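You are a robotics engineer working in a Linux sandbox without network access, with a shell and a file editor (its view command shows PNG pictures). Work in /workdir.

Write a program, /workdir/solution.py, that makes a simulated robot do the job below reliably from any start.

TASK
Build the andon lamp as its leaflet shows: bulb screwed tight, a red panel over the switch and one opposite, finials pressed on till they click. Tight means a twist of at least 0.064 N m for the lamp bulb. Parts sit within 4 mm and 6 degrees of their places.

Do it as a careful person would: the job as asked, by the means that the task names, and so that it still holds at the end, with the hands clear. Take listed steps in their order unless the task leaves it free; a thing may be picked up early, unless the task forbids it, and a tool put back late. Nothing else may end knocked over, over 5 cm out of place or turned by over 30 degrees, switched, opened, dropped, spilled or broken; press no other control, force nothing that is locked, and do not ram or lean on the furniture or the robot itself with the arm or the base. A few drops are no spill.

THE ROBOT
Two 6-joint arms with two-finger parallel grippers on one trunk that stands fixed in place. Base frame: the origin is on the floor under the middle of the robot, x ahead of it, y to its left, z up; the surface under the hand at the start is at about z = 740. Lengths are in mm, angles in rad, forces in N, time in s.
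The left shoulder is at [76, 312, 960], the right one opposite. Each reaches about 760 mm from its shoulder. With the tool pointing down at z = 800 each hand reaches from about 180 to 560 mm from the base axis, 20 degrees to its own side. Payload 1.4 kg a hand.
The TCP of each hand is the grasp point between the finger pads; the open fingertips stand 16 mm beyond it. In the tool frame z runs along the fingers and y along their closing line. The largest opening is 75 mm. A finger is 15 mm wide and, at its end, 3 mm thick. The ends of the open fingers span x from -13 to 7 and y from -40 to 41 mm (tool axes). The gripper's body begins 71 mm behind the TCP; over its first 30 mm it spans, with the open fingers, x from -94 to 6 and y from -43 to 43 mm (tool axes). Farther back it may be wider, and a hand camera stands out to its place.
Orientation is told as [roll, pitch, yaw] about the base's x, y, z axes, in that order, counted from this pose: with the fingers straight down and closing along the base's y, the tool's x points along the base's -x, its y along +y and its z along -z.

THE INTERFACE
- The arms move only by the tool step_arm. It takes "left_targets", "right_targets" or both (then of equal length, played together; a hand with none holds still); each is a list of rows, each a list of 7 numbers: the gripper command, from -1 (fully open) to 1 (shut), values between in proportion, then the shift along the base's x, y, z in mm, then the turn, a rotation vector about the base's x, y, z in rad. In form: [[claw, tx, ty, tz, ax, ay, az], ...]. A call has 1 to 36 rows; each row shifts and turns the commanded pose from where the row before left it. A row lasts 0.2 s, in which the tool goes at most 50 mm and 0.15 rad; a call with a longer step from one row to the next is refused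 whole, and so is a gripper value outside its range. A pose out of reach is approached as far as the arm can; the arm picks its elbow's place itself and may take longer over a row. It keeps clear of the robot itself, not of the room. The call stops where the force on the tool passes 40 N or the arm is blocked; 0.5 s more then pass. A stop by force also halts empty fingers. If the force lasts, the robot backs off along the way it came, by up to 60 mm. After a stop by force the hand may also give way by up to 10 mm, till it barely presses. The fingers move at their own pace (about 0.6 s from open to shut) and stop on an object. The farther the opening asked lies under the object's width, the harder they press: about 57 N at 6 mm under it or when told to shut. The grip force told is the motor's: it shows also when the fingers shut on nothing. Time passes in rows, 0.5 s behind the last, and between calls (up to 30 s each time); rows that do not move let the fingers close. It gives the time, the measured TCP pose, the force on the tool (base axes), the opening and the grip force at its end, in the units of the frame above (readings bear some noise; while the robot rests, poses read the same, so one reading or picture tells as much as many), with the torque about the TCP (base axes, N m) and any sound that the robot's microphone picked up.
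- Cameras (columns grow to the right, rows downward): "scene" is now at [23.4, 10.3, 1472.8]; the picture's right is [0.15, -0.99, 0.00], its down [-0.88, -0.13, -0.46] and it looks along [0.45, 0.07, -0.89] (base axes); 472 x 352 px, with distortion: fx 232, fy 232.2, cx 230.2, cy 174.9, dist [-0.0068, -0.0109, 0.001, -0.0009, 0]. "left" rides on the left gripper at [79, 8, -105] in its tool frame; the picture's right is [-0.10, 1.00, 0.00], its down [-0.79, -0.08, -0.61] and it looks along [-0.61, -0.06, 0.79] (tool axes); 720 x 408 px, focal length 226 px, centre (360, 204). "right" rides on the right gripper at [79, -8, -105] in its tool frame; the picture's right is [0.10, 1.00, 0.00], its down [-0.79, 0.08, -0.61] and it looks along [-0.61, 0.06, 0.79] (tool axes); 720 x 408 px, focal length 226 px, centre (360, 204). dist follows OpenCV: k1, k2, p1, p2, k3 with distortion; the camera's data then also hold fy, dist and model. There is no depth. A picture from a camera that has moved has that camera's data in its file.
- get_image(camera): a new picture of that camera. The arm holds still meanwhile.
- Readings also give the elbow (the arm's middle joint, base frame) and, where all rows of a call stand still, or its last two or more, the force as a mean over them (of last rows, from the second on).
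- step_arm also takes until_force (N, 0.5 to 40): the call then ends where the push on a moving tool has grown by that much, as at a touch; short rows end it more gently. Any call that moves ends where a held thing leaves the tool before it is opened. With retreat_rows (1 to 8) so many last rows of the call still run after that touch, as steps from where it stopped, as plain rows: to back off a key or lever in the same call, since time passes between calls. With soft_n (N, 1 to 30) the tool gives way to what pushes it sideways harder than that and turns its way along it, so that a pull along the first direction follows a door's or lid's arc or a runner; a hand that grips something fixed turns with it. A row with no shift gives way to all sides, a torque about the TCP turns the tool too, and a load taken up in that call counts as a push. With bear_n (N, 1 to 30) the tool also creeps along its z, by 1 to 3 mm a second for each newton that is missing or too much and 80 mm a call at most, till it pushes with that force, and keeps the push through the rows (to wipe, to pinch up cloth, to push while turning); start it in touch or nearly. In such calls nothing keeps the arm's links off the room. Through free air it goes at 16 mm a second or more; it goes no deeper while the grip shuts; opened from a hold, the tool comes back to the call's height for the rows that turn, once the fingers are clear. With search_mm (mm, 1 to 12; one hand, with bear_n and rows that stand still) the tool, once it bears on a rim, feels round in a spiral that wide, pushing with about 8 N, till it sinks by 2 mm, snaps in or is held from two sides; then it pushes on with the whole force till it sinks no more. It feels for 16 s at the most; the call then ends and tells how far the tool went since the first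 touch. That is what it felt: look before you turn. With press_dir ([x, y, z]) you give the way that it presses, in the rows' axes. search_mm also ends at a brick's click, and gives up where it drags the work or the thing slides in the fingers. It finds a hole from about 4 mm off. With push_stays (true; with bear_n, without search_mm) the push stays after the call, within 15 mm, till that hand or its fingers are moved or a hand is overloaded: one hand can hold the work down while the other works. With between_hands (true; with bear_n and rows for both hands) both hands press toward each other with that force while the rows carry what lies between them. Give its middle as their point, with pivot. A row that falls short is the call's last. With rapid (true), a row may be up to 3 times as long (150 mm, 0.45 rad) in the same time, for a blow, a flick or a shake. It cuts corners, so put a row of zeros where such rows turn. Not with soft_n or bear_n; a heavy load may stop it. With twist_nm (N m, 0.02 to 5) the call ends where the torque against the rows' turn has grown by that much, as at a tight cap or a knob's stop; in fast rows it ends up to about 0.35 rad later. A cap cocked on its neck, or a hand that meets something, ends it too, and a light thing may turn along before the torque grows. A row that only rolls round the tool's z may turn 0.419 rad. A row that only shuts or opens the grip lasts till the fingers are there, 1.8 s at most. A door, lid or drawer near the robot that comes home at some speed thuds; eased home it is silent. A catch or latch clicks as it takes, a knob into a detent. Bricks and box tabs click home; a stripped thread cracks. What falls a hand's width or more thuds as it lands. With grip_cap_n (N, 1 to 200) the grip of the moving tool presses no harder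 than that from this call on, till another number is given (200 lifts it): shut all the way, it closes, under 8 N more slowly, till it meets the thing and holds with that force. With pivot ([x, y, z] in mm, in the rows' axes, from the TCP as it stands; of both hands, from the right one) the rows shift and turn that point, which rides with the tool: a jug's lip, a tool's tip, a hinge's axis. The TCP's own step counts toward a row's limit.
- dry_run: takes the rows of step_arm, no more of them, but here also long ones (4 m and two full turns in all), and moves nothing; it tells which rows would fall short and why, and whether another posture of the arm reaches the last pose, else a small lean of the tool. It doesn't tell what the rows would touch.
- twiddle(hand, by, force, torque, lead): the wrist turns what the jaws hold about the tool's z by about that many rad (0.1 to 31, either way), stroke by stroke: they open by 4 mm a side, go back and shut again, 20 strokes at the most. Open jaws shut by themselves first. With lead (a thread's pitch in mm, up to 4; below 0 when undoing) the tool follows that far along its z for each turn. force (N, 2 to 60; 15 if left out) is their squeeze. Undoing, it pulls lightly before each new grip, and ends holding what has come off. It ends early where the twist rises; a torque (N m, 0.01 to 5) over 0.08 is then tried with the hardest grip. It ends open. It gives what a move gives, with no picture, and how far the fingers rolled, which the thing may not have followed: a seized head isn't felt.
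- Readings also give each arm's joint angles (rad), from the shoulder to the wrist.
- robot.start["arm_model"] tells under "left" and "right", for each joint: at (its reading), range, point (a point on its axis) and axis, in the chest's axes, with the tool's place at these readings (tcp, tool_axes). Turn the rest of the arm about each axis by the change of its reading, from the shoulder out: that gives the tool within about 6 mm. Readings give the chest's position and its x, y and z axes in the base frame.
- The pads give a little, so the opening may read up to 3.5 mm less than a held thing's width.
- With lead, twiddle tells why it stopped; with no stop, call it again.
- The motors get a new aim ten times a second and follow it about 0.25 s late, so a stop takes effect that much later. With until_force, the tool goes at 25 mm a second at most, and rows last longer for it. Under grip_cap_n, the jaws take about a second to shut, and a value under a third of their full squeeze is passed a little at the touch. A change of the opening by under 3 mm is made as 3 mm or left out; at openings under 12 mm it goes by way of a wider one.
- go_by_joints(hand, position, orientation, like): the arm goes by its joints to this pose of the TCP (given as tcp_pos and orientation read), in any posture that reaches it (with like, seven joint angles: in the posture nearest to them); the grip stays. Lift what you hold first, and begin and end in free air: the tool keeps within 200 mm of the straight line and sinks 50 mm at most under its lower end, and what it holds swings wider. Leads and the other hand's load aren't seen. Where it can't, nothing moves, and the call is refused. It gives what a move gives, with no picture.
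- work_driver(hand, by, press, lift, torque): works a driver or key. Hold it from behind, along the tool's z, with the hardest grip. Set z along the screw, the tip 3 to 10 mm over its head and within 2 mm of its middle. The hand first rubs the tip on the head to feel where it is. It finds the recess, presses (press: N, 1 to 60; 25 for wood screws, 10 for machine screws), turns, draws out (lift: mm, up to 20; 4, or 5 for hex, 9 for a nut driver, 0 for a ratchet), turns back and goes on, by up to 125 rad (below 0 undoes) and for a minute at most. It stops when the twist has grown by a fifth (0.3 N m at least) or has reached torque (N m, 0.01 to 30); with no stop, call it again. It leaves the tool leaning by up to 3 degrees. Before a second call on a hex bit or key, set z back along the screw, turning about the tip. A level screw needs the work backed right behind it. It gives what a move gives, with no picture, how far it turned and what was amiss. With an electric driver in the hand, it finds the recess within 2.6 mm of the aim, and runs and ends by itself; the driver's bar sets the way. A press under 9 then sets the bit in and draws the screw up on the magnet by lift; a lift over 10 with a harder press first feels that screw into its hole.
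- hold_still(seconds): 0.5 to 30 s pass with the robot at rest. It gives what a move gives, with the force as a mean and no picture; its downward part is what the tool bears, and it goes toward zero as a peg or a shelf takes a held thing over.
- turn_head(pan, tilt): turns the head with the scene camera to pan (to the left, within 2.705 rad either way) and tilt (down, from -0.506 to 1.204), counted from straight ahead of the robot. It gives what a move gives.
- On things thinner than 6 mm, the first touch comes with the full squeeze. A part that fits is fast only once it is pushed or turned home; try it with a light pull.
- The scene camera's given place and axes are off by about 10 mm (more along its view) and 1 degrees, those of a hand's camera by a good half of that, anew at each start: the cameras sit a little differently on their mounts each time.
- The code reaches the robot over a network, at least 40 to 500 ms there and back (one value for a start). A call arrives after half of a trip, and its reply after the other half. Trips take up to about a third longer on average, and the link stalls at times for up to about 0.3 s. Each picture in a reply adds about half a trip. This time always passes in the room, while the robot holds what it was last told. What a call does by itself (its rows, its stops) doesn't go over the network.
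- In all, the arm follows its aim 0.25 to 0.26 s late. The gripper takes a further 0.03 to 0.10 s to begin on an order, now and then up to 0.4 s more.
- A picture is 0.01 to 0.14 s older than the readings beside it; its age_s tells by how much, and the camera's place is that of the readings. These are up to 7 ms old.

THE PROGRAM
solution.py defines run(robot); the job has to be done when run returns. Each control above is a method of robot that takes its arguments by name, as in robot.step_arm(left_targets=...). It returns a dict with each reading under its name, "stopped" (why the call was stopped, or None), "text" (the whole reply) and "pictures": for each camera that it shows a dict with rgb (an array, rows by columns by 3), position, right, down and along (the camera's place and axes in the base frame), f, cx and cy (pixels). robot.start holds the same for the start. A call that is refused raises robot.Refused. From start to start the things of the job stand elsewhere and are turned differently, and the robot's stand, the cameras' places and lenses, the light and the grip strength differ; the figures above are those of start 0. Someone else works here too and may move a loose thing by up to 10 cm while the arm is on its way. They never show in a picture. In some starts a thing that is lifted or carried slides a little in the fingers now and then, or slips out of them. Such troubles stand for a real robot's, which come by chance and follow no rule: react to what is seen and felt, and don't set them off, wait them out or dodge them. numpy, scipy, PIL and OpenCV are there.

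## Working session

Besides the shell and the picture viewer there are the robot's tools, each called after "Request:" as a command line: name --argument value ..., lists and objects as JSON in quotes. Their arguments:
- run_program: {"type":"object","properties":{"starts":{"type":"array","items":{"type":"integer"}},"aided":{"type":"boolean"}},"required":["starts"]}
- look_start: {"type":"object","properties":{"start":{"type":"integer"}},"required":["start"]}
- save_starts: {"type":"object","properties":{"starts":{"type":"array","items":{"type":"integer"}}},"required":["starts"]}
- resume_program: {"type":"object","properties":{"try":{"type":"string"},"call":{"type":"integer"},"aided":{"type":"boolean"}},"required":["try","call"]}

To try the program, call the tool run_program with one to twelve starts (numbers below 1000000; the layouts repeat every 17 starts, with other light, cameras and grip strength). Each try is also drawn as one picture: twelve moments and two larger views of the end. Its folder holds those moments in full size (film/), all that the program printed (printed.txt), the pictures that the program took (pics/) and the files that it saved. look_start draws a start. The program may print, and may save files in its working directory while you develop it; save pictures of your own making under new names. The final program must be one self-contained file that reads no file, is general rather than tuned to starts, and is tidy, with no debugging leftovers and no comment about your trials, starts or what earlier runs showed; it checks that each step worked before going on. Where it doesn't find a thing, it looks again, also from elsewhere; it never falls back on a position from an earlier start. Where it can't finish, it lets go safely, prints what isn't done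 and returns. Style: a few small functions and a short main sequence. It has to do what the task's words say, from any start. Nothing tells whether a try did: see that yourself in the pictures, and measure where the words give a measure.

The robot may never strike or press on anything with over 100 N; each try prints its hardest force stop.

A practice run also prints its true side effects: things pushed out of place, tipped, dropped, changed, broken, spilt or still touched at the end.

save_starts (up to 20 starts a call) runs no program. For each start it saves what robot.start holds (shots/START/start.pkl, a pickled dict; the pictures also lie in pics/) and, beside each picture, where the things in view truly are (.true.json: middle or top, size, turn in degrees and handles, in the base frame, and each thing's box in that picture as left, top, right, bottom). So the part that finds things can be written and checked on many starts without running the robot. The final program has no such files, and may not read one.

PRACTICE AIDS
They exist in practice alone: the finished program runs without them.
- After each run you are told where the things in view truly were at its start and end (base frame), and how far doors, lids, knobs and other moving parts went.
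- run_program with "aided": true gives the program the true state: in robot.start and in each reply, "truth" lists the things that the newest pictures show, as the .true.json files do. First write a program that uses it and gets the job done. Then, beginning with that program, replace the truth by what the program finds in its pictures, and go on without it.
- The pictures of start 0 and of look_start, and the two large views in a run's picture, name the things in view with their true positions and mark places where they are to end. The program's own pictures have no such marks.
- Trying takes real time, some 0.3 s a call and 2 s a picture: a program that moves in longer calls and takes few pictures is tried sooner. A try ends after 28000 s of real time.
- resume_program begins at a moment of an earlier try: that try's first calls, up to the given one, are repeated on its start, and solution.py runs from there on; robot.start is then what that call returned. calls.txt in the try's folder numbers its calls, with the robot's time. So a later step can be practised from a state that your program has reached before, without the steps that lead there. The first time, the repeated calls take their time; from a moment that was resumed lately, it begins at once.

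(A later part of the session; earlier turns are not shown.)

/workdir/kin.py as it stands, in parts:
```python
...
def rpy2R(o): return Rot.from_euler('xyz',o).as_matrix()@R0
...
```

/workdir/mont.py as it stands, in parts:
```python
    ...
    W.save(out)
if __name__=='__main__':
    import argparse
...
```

```bash
cd /workdir; head -85 runs/004_start0/printed.txt | cut -c1-230 | grep -v '^PIC' | sed "s/\['stops so far.*//"; ls runs/004_start0
```

```text
/workdir/runs/004_start0 2
GO left [ 260.  450. 1000.] [0. 0. 0.] m0.04 err [-2.   1.3 -1.1] [ 0.002  0.016 -0.   ] [1.6, 2.8, 1.5] None []
GO right [ 330. -150.  950.] [0. 0. 0.] m0.21 err [-2.4  2.1  5.1] [ 0.011 -0.007 -0.004] [-2.1, -0.2, 0.0] None []
[0, 0, 0] 3.2 [327.4, -147.8, 955.1] [0.011, -0.005, -0.004] [-0.4, 0.4, 0.3] [ 0.4 -0.1 -0. ]
[0, 0, 0] 4.1 [327.4, -147.8, 955.0] [0.011, -0.005, -0.004] [0.1, 0.4, 0.9] [ 0.4 -0.1  0.1]
[0.5, 0, 0] 5.0 [327.6, -148.3, 954.4] [0.009, -0.004, -0.004] [-0.9, 0.2, 0.1] [-0.1 -0.2  0.2]
[0.5, 0, 0] 6.0 [327.6, -148.3, 954.4] [0.009, -0.004, -0.004] [-0.5, -0.2, 0.9] [ 0.4 -0.   0.1]
[0.5, 0, 0] 6.9 [328.1, -149.3, 952.6] [0.007, 0.002, -0.003] [-1.4, -0.1, -0.6] [-0.3  0.1  0.5]
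[0.5, 0, 0] 7.9 [328.2, -149.4, 951.9] [0.005, 0.003, -0.004] [-1.2, -0.9, 0.2] [ 0.3 -0.1  0. ]
[0.5, 0, 0] 8.8 [328.3, -149.4, 951.9] [0.005, 0.003, -0.004] [-1.7, -0.6, 0.1] [ 0.2 -0.1  0. ]
[0.5, 0, 0] 9.8 [328.4, -149.5, 951.9] [0.005, 0.003, -0.004] [-2.3, -0.1, -1.0] [0.1 0.  0. ]
[0.5, 0, 0] 10.7 [328.6, -149.8, 950.6] [0.003, 0.007, -0.003] [-1.8, 0.1, -0.9] [-0.1  0.2 -0.1]
[0.5, 0, 0] 11.6 [328.6, -149.8, 950.6] [0.003, 0.007, -0.003] [-1.9, -0.3, -0.9] [ 0.2 -0.3 -0.1]
[-0.5, 0, 0] 12.6 [328.9, -150.2, 950.8] [0.003, 0.007, -0.003] [-2.3, -0.2, -1.0] [0.3 0.2 0.1]
[-0.5, 0, 0] 13.5 [328.9, -150.1, 950.8] [0.003, 0.007, -0.003] [-1.8, -0.3, -1.0] [0.3 0.1 0.1]
[-0.5, 0, 0] 14.5 [328.5, -149.3, 950.9] [0.003, 0.007, -0.002] [-0.9, -0.8, -0.2] [ 0.  -0.2  0.1]
[-0.5, 0, 0] 15.4 [328.9, -149.8, 950.9] [0.005, 0.007, -0.003] [-0.5, -0.1, -0.3] [ 0.3 -0.2 -0. ]
[-0.5, 0, 0] 16.3 [328.9, -149.8, 950.9] [0.005, 0.005, -0.003] [-0.1, 1.1, -1.1] [ 0.3 -0.2 -0. ]
[-0.5, 0, 0] 17.3 [328.9, -149.8, 950.9] [0.005, 0.005, -0.003] [-0.3, -0.5, -0.1] [ 0.3 -0.2 -0. ]
[-0.5, 0, 0] 18.2 [328.8, -149.7, 950.9] [0.005, 0.005, -0.003] [0.4, 0.1, 0.4] [ 0.4 -0.3 -0. ]
[-0.5, 0, 0] 19.2 [328.8, -149.8, 950.9] [0.005, 0.005, -0.003] [0.1, 0.6, 0.4] [ 0.4 -0.2 -0. ]
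[-0.5, 0, 0] 20.1 [328.7, -149.3, 951.0] [0.005, 0.005, -0.001] [0.2, 0.7, 0.1] [-0.   0.5  0.5]
[-0.5, 0, 0] 21.1 [328.3, -149.6, 950.7] [0.003, 0.007, -0.002] [1.6, 0.6, 0.3] [-0.3 -0.2 -0.1]
[0, 0, 1] 22.0 [328.1, -149.3, 950.4] [0.003, 0.007, -0.002] [1.0, 0.5, 0.0] [0.1 0.3 0.6]
[0, 0, 1] 22.9 [328.1, -149.5, 950.5] [0.003, 0.007, -0.002] [1.3, 0.4, -0.7] [-0.3  0.3  0.6]
[0, 0, 1] 23.9 [327.8, -149.3, 950.6] [0.003, 0.009, -0.002] [0.8, 0.5, -1.2] [-0.   0.1  0.5]
[0, 0, 1] 24.8 [328.0, -149.3, 950.6] [0.003, 0.009, -0.002] [0.1, 0.6, -1.3] [-0.2  0.1  0.5]
[0, 0, 1] 25.8 [327.8, -149.3, 950.7] [0.003, 0.009, 0.0] [-0.9, -0.1, -0.8] [-0.   0.1  0.4]
[0, 0, 1] 26.7 [327.7, -149.3, 950.9] [0.003, 0.009, 0.0] [-1.7, 0.2, -1.4] [-0.2 -0.   0.3]
[0, 0, -1] 27.6 [327.8, -149.2, 950.9] [0.003, 0.009, 0.0] [-0.8, -1.0, -1.0] [-0.3 -0.1  0.3]
[0, 0, -1] 28.6 [328.3, -149.6, 950.8] [0.003, 0.007, -0.002] [-0.7, -0.3, -0.5] [-0.2 -0.2  0.3]
[0, 0, -1] 29.5 [328.2, -149.2, 950.9] [0.003, 0.007, -0.002] [-0.5, 0.3, 0.3] [-0.4 -0.   0.2]
[0, 0, -1] 30.5 [328.5, -149.5, 950.9] [0.003, 0.007, -0.002] [0.3, 0.8, 0.9] [-0.4 -0.3  0.2]
[0, 0, -1] 31.4 [328.4, -149.3, 950.8] [0.003, 0.007, -0.002] [1.2, 0.5, 0.7] [-0.2  0.3  0.2]
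[0, 0, -1] 32.4 [328.3, -148.8, 950.8] [0.005, 0.005, 0.0] [3.6, 1.9, 2.2] [-0.4  0.3  0.2]
[0, 0, -1] 33.3 [328.0, -149.1, 949.9] [0.004, 0.005, 0.0] [2.6, 0.7, 2.0] [0.3 0.2 0.4]
[0, 0, -1] 34.2 [328.5, -149.1, 949.7] [0.005, 0.005, -0.002] [1.6, -1.0, 1.2] [0.1 0.3 0.5]
[0, 1, 0] 35.2 [328.2, -148.7, 949.7] [0.005, 0.005, 0.0] [1.0, 0.0, 1.2] [0.1 0.4 0.5]
[0, 1, 0] 36.1 [328.2, -148.6, 949.7] [0.005, 0.005, 0.0] [1.0, -1.1, 1.2] [-0.4  0.1  0.1]
[0, 1, 0] 37.1 [328.1, -148.6, 949.6] [0.005, 0.005, 0.0] [1.3, -0.4, 0.8] [-0.3  0.1  0.2]
[0, 1, 0] 38.0 [327.7, -147.7, 949.6] [0.005, 0.005, 0.0] [-0.1, -0.3, -0.2] [-0.4  0.   0.2]
[0, 1, 0] 38.9 [326.9, -146.6, 949.7] [0.004, 0.007, 0.002] [-1.2, -1.6, -0.5] [ 0.3  0.4 -0.1]
[0, -1, 0] 39.9 [327.4, -146.6, 949.6] [0.005, 0.004, 0.002] [1.2, 0.4, 1.0] [-0.3  0.4  0.1]
[0, -1, 0] 40.8 [327.5, -146.7, 949.5] [0.005, 0.006, 0.002] [0.1, -0.7, -0.3] [-0.  -0.1  0.2]
[0, -1, 0] 41.8 [327.7, -147.1, 949.5] [0.005, 0.006, 0.0] [1.5, -0.2, 1.6] [ 0.1 -0.3  0.2]
[0, -1, 0] 42.7 [327.7, -147.5, 949.4] [0.005, 0.006, 0.0] [0.3, 0.5, 1.1] [0.1 0.1 0.3]
[0, -1, 0] 43.7 [327.8, -148.0, 949.3] [0.004, 0.005, -0.001] [2.0, 0.9, 0.7] [-0.2 -0.1 -0. ]
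[0, -1, 0] 44.6 [327.3, -148.9, 948.3] [0.003, 0.007, -0.002] [1.2, 1.9, 0.9] [0.5 0.2 0.4]
[0, -1, 0] 45.5 [326.6, -149.9, 947.7] [0.002, 0.01, -0.003] [0.0, 2.4, -0.3] [ 0.3 -0.  -0. ]
[0, -1, 0] 46.5 [327.0, -150.4, 947.4] [0.002, 0.01, -0.003] [0.7, 1.5, 0.1] [ 0.2 -0.1  0.3]
GO right [380. -60. 900.] [0.  0.  0.5] m0.28 err [ 2.6 -2.2  3. ] [ 0.017 -0.019 -0.01 ] [-4.2, -3.3, -1.1] None []
SKIP right [430.   0. 860.] [0.  0.  0.6] -0.06805359198698246
SKIP right [450.  40. 830.] [ 0.   -0.15  0.6 ] -0.014892799751087295
SKIP right [420.  30. 830.] [ 0.3 -0.   1.3] -0.3782792794067461
GO right [370.  40. 810.] [ 0.  -0.4  0.3] m0.39 err [1.8 1.9 6.1] [0.001 0.005 0.012] [-0.8, -1.2, 1.1] None []
GO right [330.  30. 800.] [ 0.  -0.7  0.2] m1.01 err [ -2.5  -3.6 -11.4] [-0.023  0.012  0.   ] [-0.9, -2.2, -0.4] None []
GO right [420. -60. 820.] [ 0.  -0.3  1.4] m0.84 err [-0.6  1.9  5.5] [ 0.009 -0.013 -0.013] [-5.3, -2.2, 0.2] None []
GO right [ 420. -120.  900.] [ 0.  -0.4  0. ] m0.83 err [ 0.9  2.9 -8.3] [0.013 0.009 0.021] [1.4, 1.8, -0.9] None []
GO right [ 460. -180.  840.] [ 0.  -0.8  0. ] m0.79 err [-1.9  1.3  3. ] [ 0.013  0.011 -0.01 ] [-0.6, 1.1, 0.0] None []
GO right [ 460. -180.  900.] [ 0.  -0.8  0. ] m0.81 err [ 0.3 -2.8 -3.9] [-0.001 -0.004 -0.003] [1.8, 1.5, -2.6] None []
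GO right [ 450. -230.  800.] [ 0.  -0.6  0. ] m0.84 err [ 3.9 -1.8 13. ] [-0.008 -0.016 -0.004] [-0.5, 0.4, 2.0] None []
GO right [ 470. -200.  980.] [ 0.  -0.2  0. ] m0.21 err [-2.  -4.5 -1.8] [-0.002 -0.008  0.002] [-4.9, -2.2, -2.1] None []
SKIP right [ 500. -210.  960.] [ 0.  -0.1 -0.6] -0.01704602304568459
GO right [ 440. -280.  810.] [ 0.  -0.1 -0.6] m0.31 err [18.  27.  38.1] [ 0.065 -0.086  0.086] [-4.6, 5.4, 15.9] None []
GO right [ 450. -300.  810.] [0.  0.  0.6] m0.63 err [41.2  4.1 29.1] [ 0.061 -0.269 -0.142] [-5.8, 1.4, 28.3] None []
GO right [ 300. -250.  830.] [0. 0. 0.] m0.82 err [ 45.  -14.  -63.2] [ 0.028 -0.104  0.083] [-1.3, 1.1, 3.6] stopped in row 6 (right hand): the force on the tool passed its limit at 40 N (the readings are from after the stop); th
GO right [ 240. -200.  810.] [0.  0.  0.4] m0.67 err [-1.8  1.1 -6.5] [ 0.01   0.023 -0.009] [4.1, 1.2, -2.1] None 
GO right [ 260. -180.  810.] [ 0.  -0.5  1.2] m0.37 err [-4.8 -2.3  1.5] [-0.017  0.    -0.007] [-0.8, 0.8, -0.7] None 
GO right [ 300. -300.  950.] [0. 0. 0.] m0.34 err [ 1.8  4.6 -0.6] [ 0.007 -0.018  0.018] [-3.0, 1.4, -1.5] None 
GO right [ 260. -450.  980.] [0. 0. 0.] m0.22 err [ 0.4 -1.8  1.5] [-0.005 -0.005 -0.017] [-1.9, 2.1, -2.4] None 
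calls.txt
film
film.png
log.pkl
pics
printed.txt
solution.py
```

```bash
cd /workdir; cat > lv.py <<'E'
import pickle,sys,numpy as np,cv2
def load(run):
    import glob
    return pickle.load(open(glob.glob(f'runs/{int(run):03d}_*/log.pkl')[0],'rb'))
def up(p): return np.ascontiguousarray(p['rgb'][::-1,::-1] if p['cam']!='scene' else p['rgb'])
def sheet(ims,cols=2,out='v/a.png',labels=None):
    w=max(i.shape[1] for i in ims);h=max(i.shape[0] for i in ims)
    W=np.zeros((h*((len(ims)+cols-1)//cols),w*cols,3),np.uint8)
    for k,i in enumerate(ims):
        y,x=(k//cols)*h,(k%cols)*w; W[y:y+i.shape[0],x:x+i.shape[1]]=i
        if labels: cv2.putText(W,str(labels[k]),(x+4,y+16),0,.55,(0,255,255),2)
    cv2.imwrite(out,W[...,::-1])
def zoom(im,box,s,gamma=1):
    x0,y0,x1,y1=box; c=im[max(y0,0):y1,max(x0,0):x1]
    c=(255*(c/255.)**gamma).astype(np.uint8)
    return cv2.resize(c,None,fx=s,fy=s,interpolation=cv2.INTER_CUBIC)
if __name__=='__main__':
    L=load(sys.argv[1]); ids=[int(a) for a in sys.argv[2].split(',')]
    sheet([up(L[i]) for i in ids],int(sys.argv[3]) if len(sys.argv)>3 else 2,labels=ids)
E
python3 lv.py 4 1,2,3,5,6,7,8,13 2; cp v/a.png v/b.png;  python3 lv.py 4 17,18,19,20,23,24,26,27 2
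```

```text
(no output)
```

View /workdir/v/b.png

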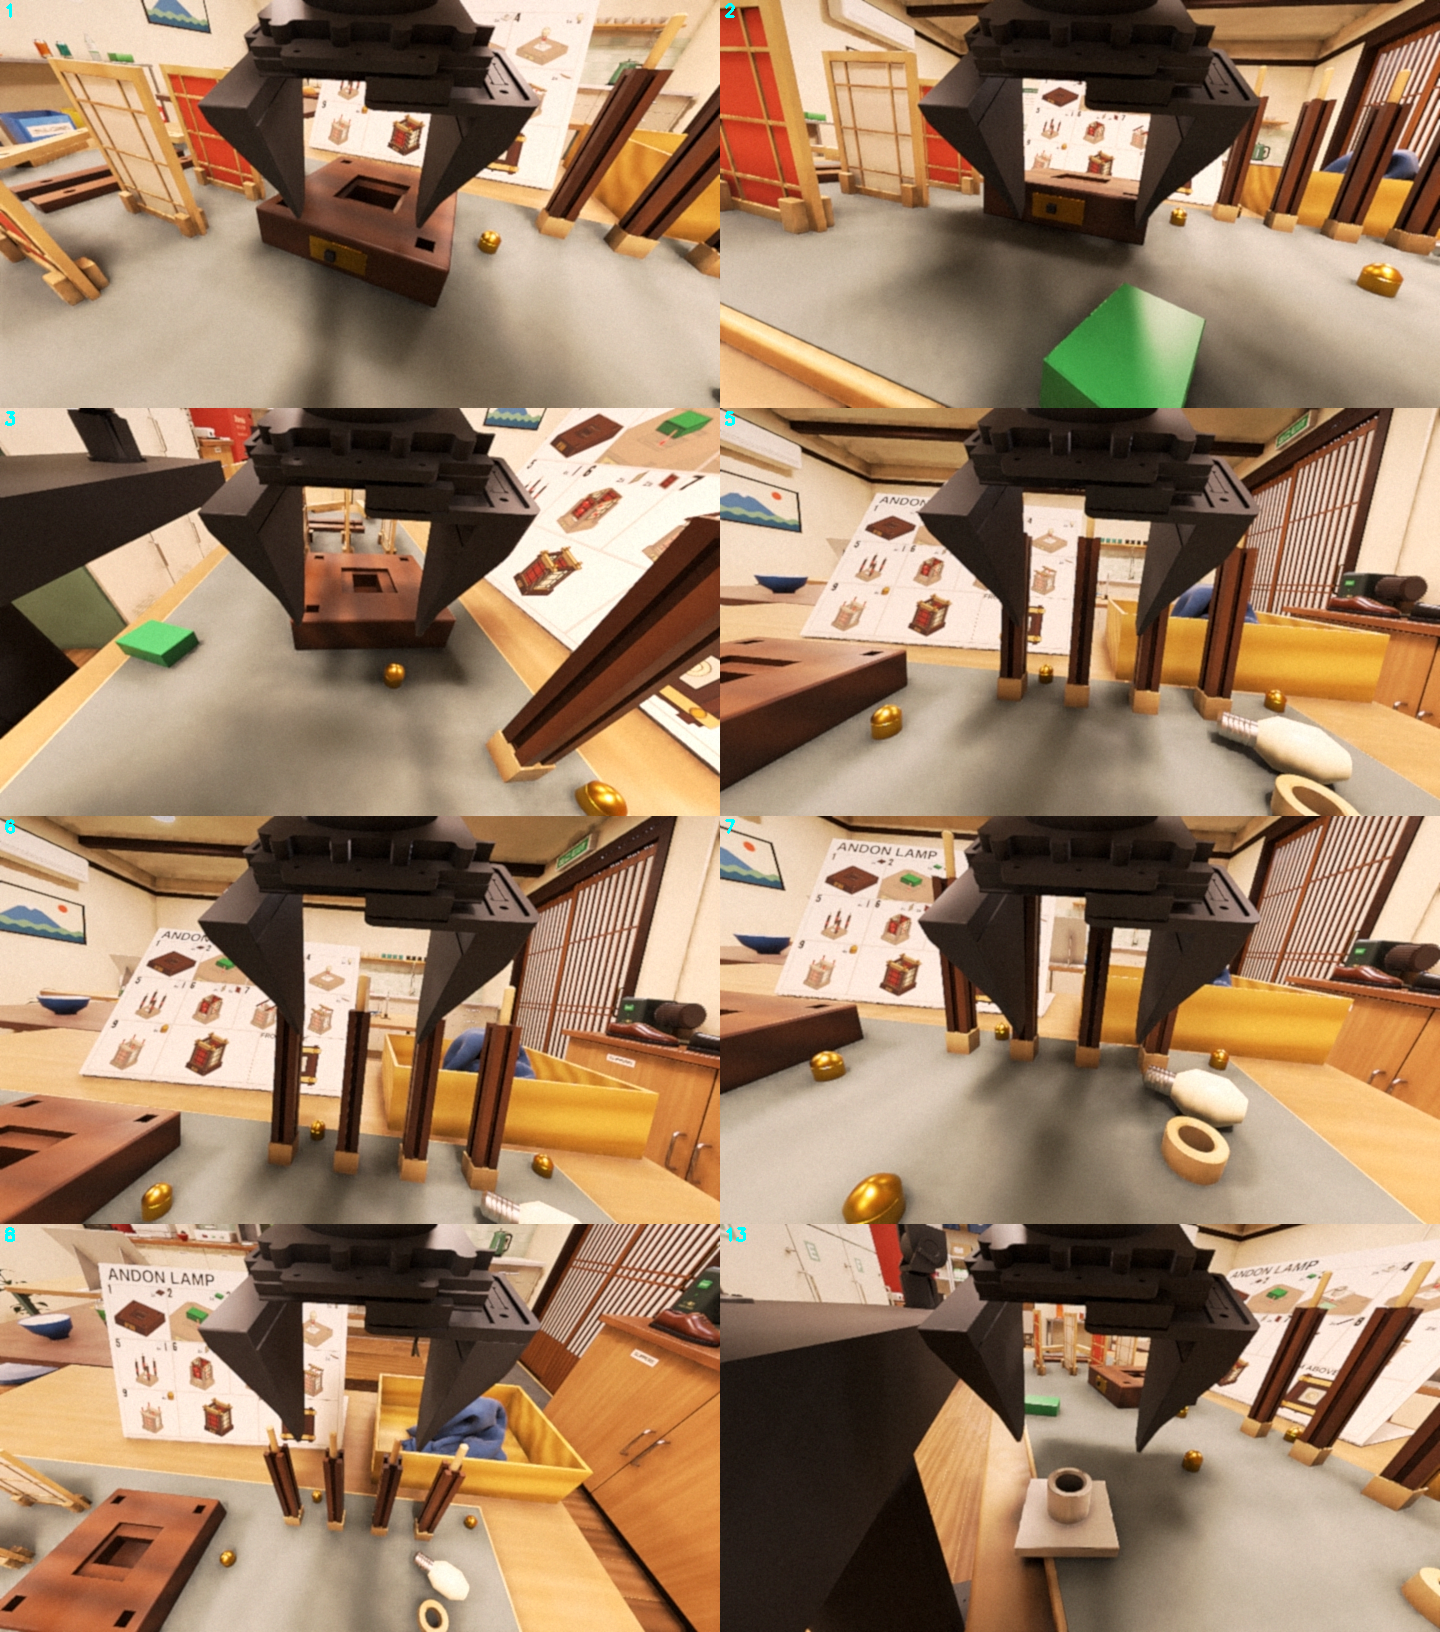

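View /workdir/v/a.png

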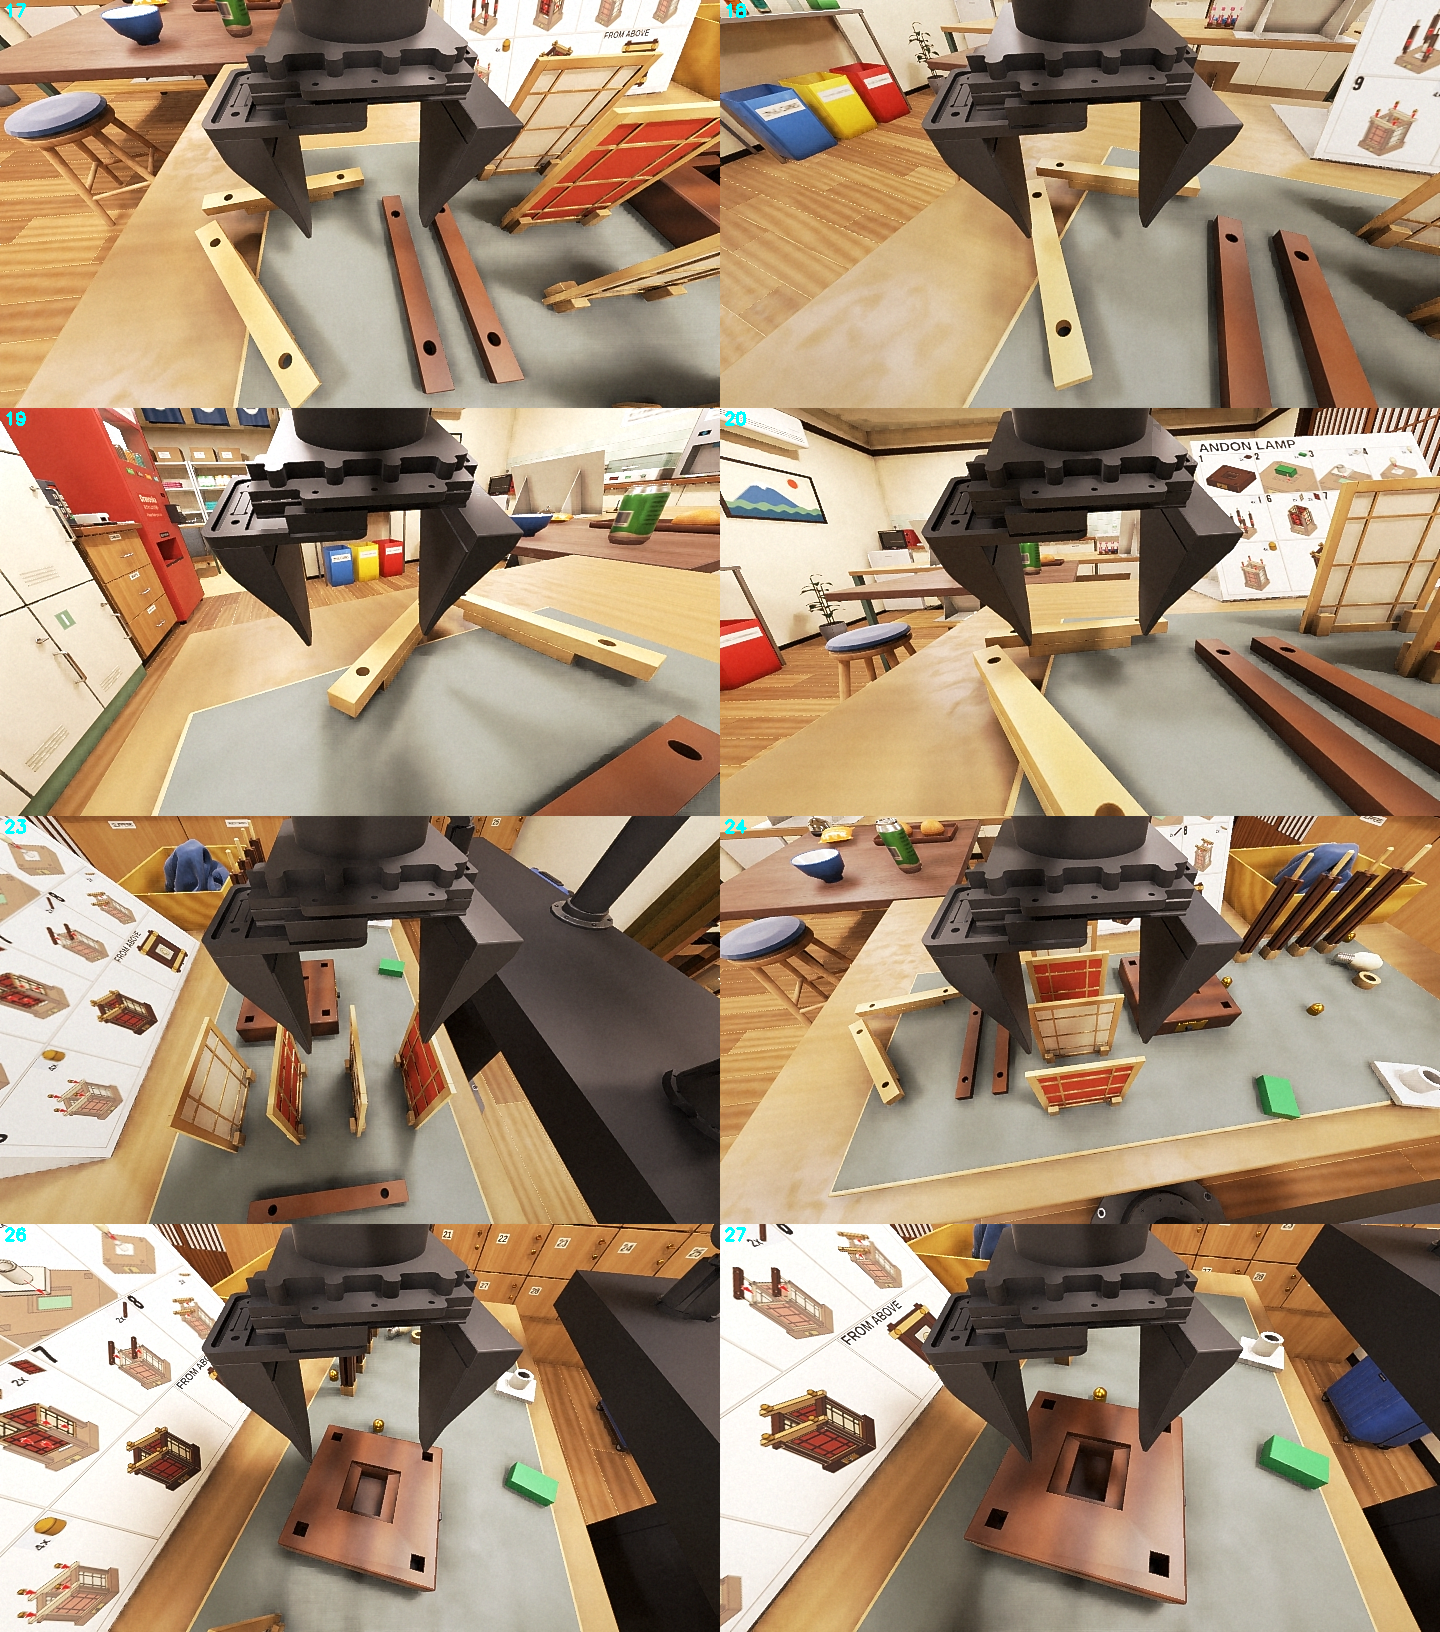

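```bash
cd /workdir; python3 -c "
from kin import *
from lv import *
np.set_printoptions(precision=3,suppress=True,linewidth=200)
ims=[]
for s in range(17):
  st=pickle.load(open(f'shots/{s}/start.pkl','rb'))
  o=[]
  for h in ('left','right'):
    p=st['pictures'][h]; R=rpy2R(st[h+'_orientation'])
    o+=[(R.T@(p['position']-st[h+'_tcp_pos'])).round(1),(R.T@p['along']).round(3),p['f'],p['cx'],p['cy'],'dist' in p]
    if s in (1,2,3,4,5,6): ims.append(zoom(p['rgb'][::-1,::-1],(170,0,570,260),1.15,.6))
  p=st['pictures']['scene']
  if s<8: print(s,*o,p['f'],p['dist'][:2],p['position'])
sheet(ims,4)
L=load(4)
sheet([zoom(up(L[27]),(240,150,480,390),3.6,.7),zoom(up(L[1]),(500,0,720,240),3.6,.6),zoom(up(L[8]),(250,180,490,410),3.6,.7),zoom(up(L[7]),(400,200,560,380),4.8)],2,'v/b.png')
"
```

```text
0 [  79.1    7.3 -104.8] [-0.609 -0.061  0.791] 226.4 360.0 204.0 False [  79.5   -8.6 -104.3] [-0.609  0.059  0.791] 226.4 360.0 204.0 False 232.0 [-0.007 -0.011] [  23.4   10.3 1472.8]
1 [  79.4    7.1 -104.7] [-0.61 -0.06  0.79] 226.4 360.0 204.0 False [  80.    -8.8 -104.4] [-0.609  0.059  0.791] 226.4 360.0 204.0 False 245.1 [-0.007 -0.011] [  33.6    4.6 1482.1]
2 [  79.3    8.3 -104.9] [-0.609 -0.059  0.791] 226.4 360.0 204.0 False [  79.2   -7.  -104.5] [-0.608  0.06   0.792] 226.4 360.0 204.0 False 213.2 [-0.007 -0.011] [  40.9   12.9 1492.2]
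3 [ 73.4   7.3 -97.3] [-0.61 -0.06  0.79] 226.4 360.0 204.0 False [  78.8   -8.9 -104.1] [-0.61   0.061  0.79 ] 226.4 360.0 204.0 False 253.8 [-0.007 -0.011] [  32.5    9.8 1481.4]
4 [  79.6    7.7 -104.9] [-0.61  -0.057  0.79 ] 226.4 360.0 204.0 False [  80.2   -7.5 -104.2] [-0.61   0.062  0.79 ] 226.4 360.0 204.0 False 211.5 [-0.007 -0.011] [  30.1   27.9 1483.7]
5 [  78.7    7.7 -104.7] [-0.608 -0.058  0.792] 226.4 360.0 204.0 False [  78.7   -8.7 -103.7] [-0.608  0.061  0.791] 226.4 360.0 204.0 False 217.3 [-0.007 -0.011] [  26.9   10.1 1475.9]
6 [  78.9    7.5 -104.6] [-0.61  -0.058  0.79 ] 226.4 360.0 204.0 False [  78.4   -8.8 -104.3] [-0.609  0.062  0.791] 226.4 360.0 204.0 False 210.6 [-0.007 -0.011] [  30.2   10.  1479.1]
7 [  80.     7.6 -104.9] [-0.609 -0.059  0.791] 226.4 360.0 204.0 False [  80.1   -6.8 -104.4] [-0.609  0.059  0.791] 226.4 360.0 204.0 False 254.4 [-0.007 -0.011] [  32.6   -0.3 1480.9]
```

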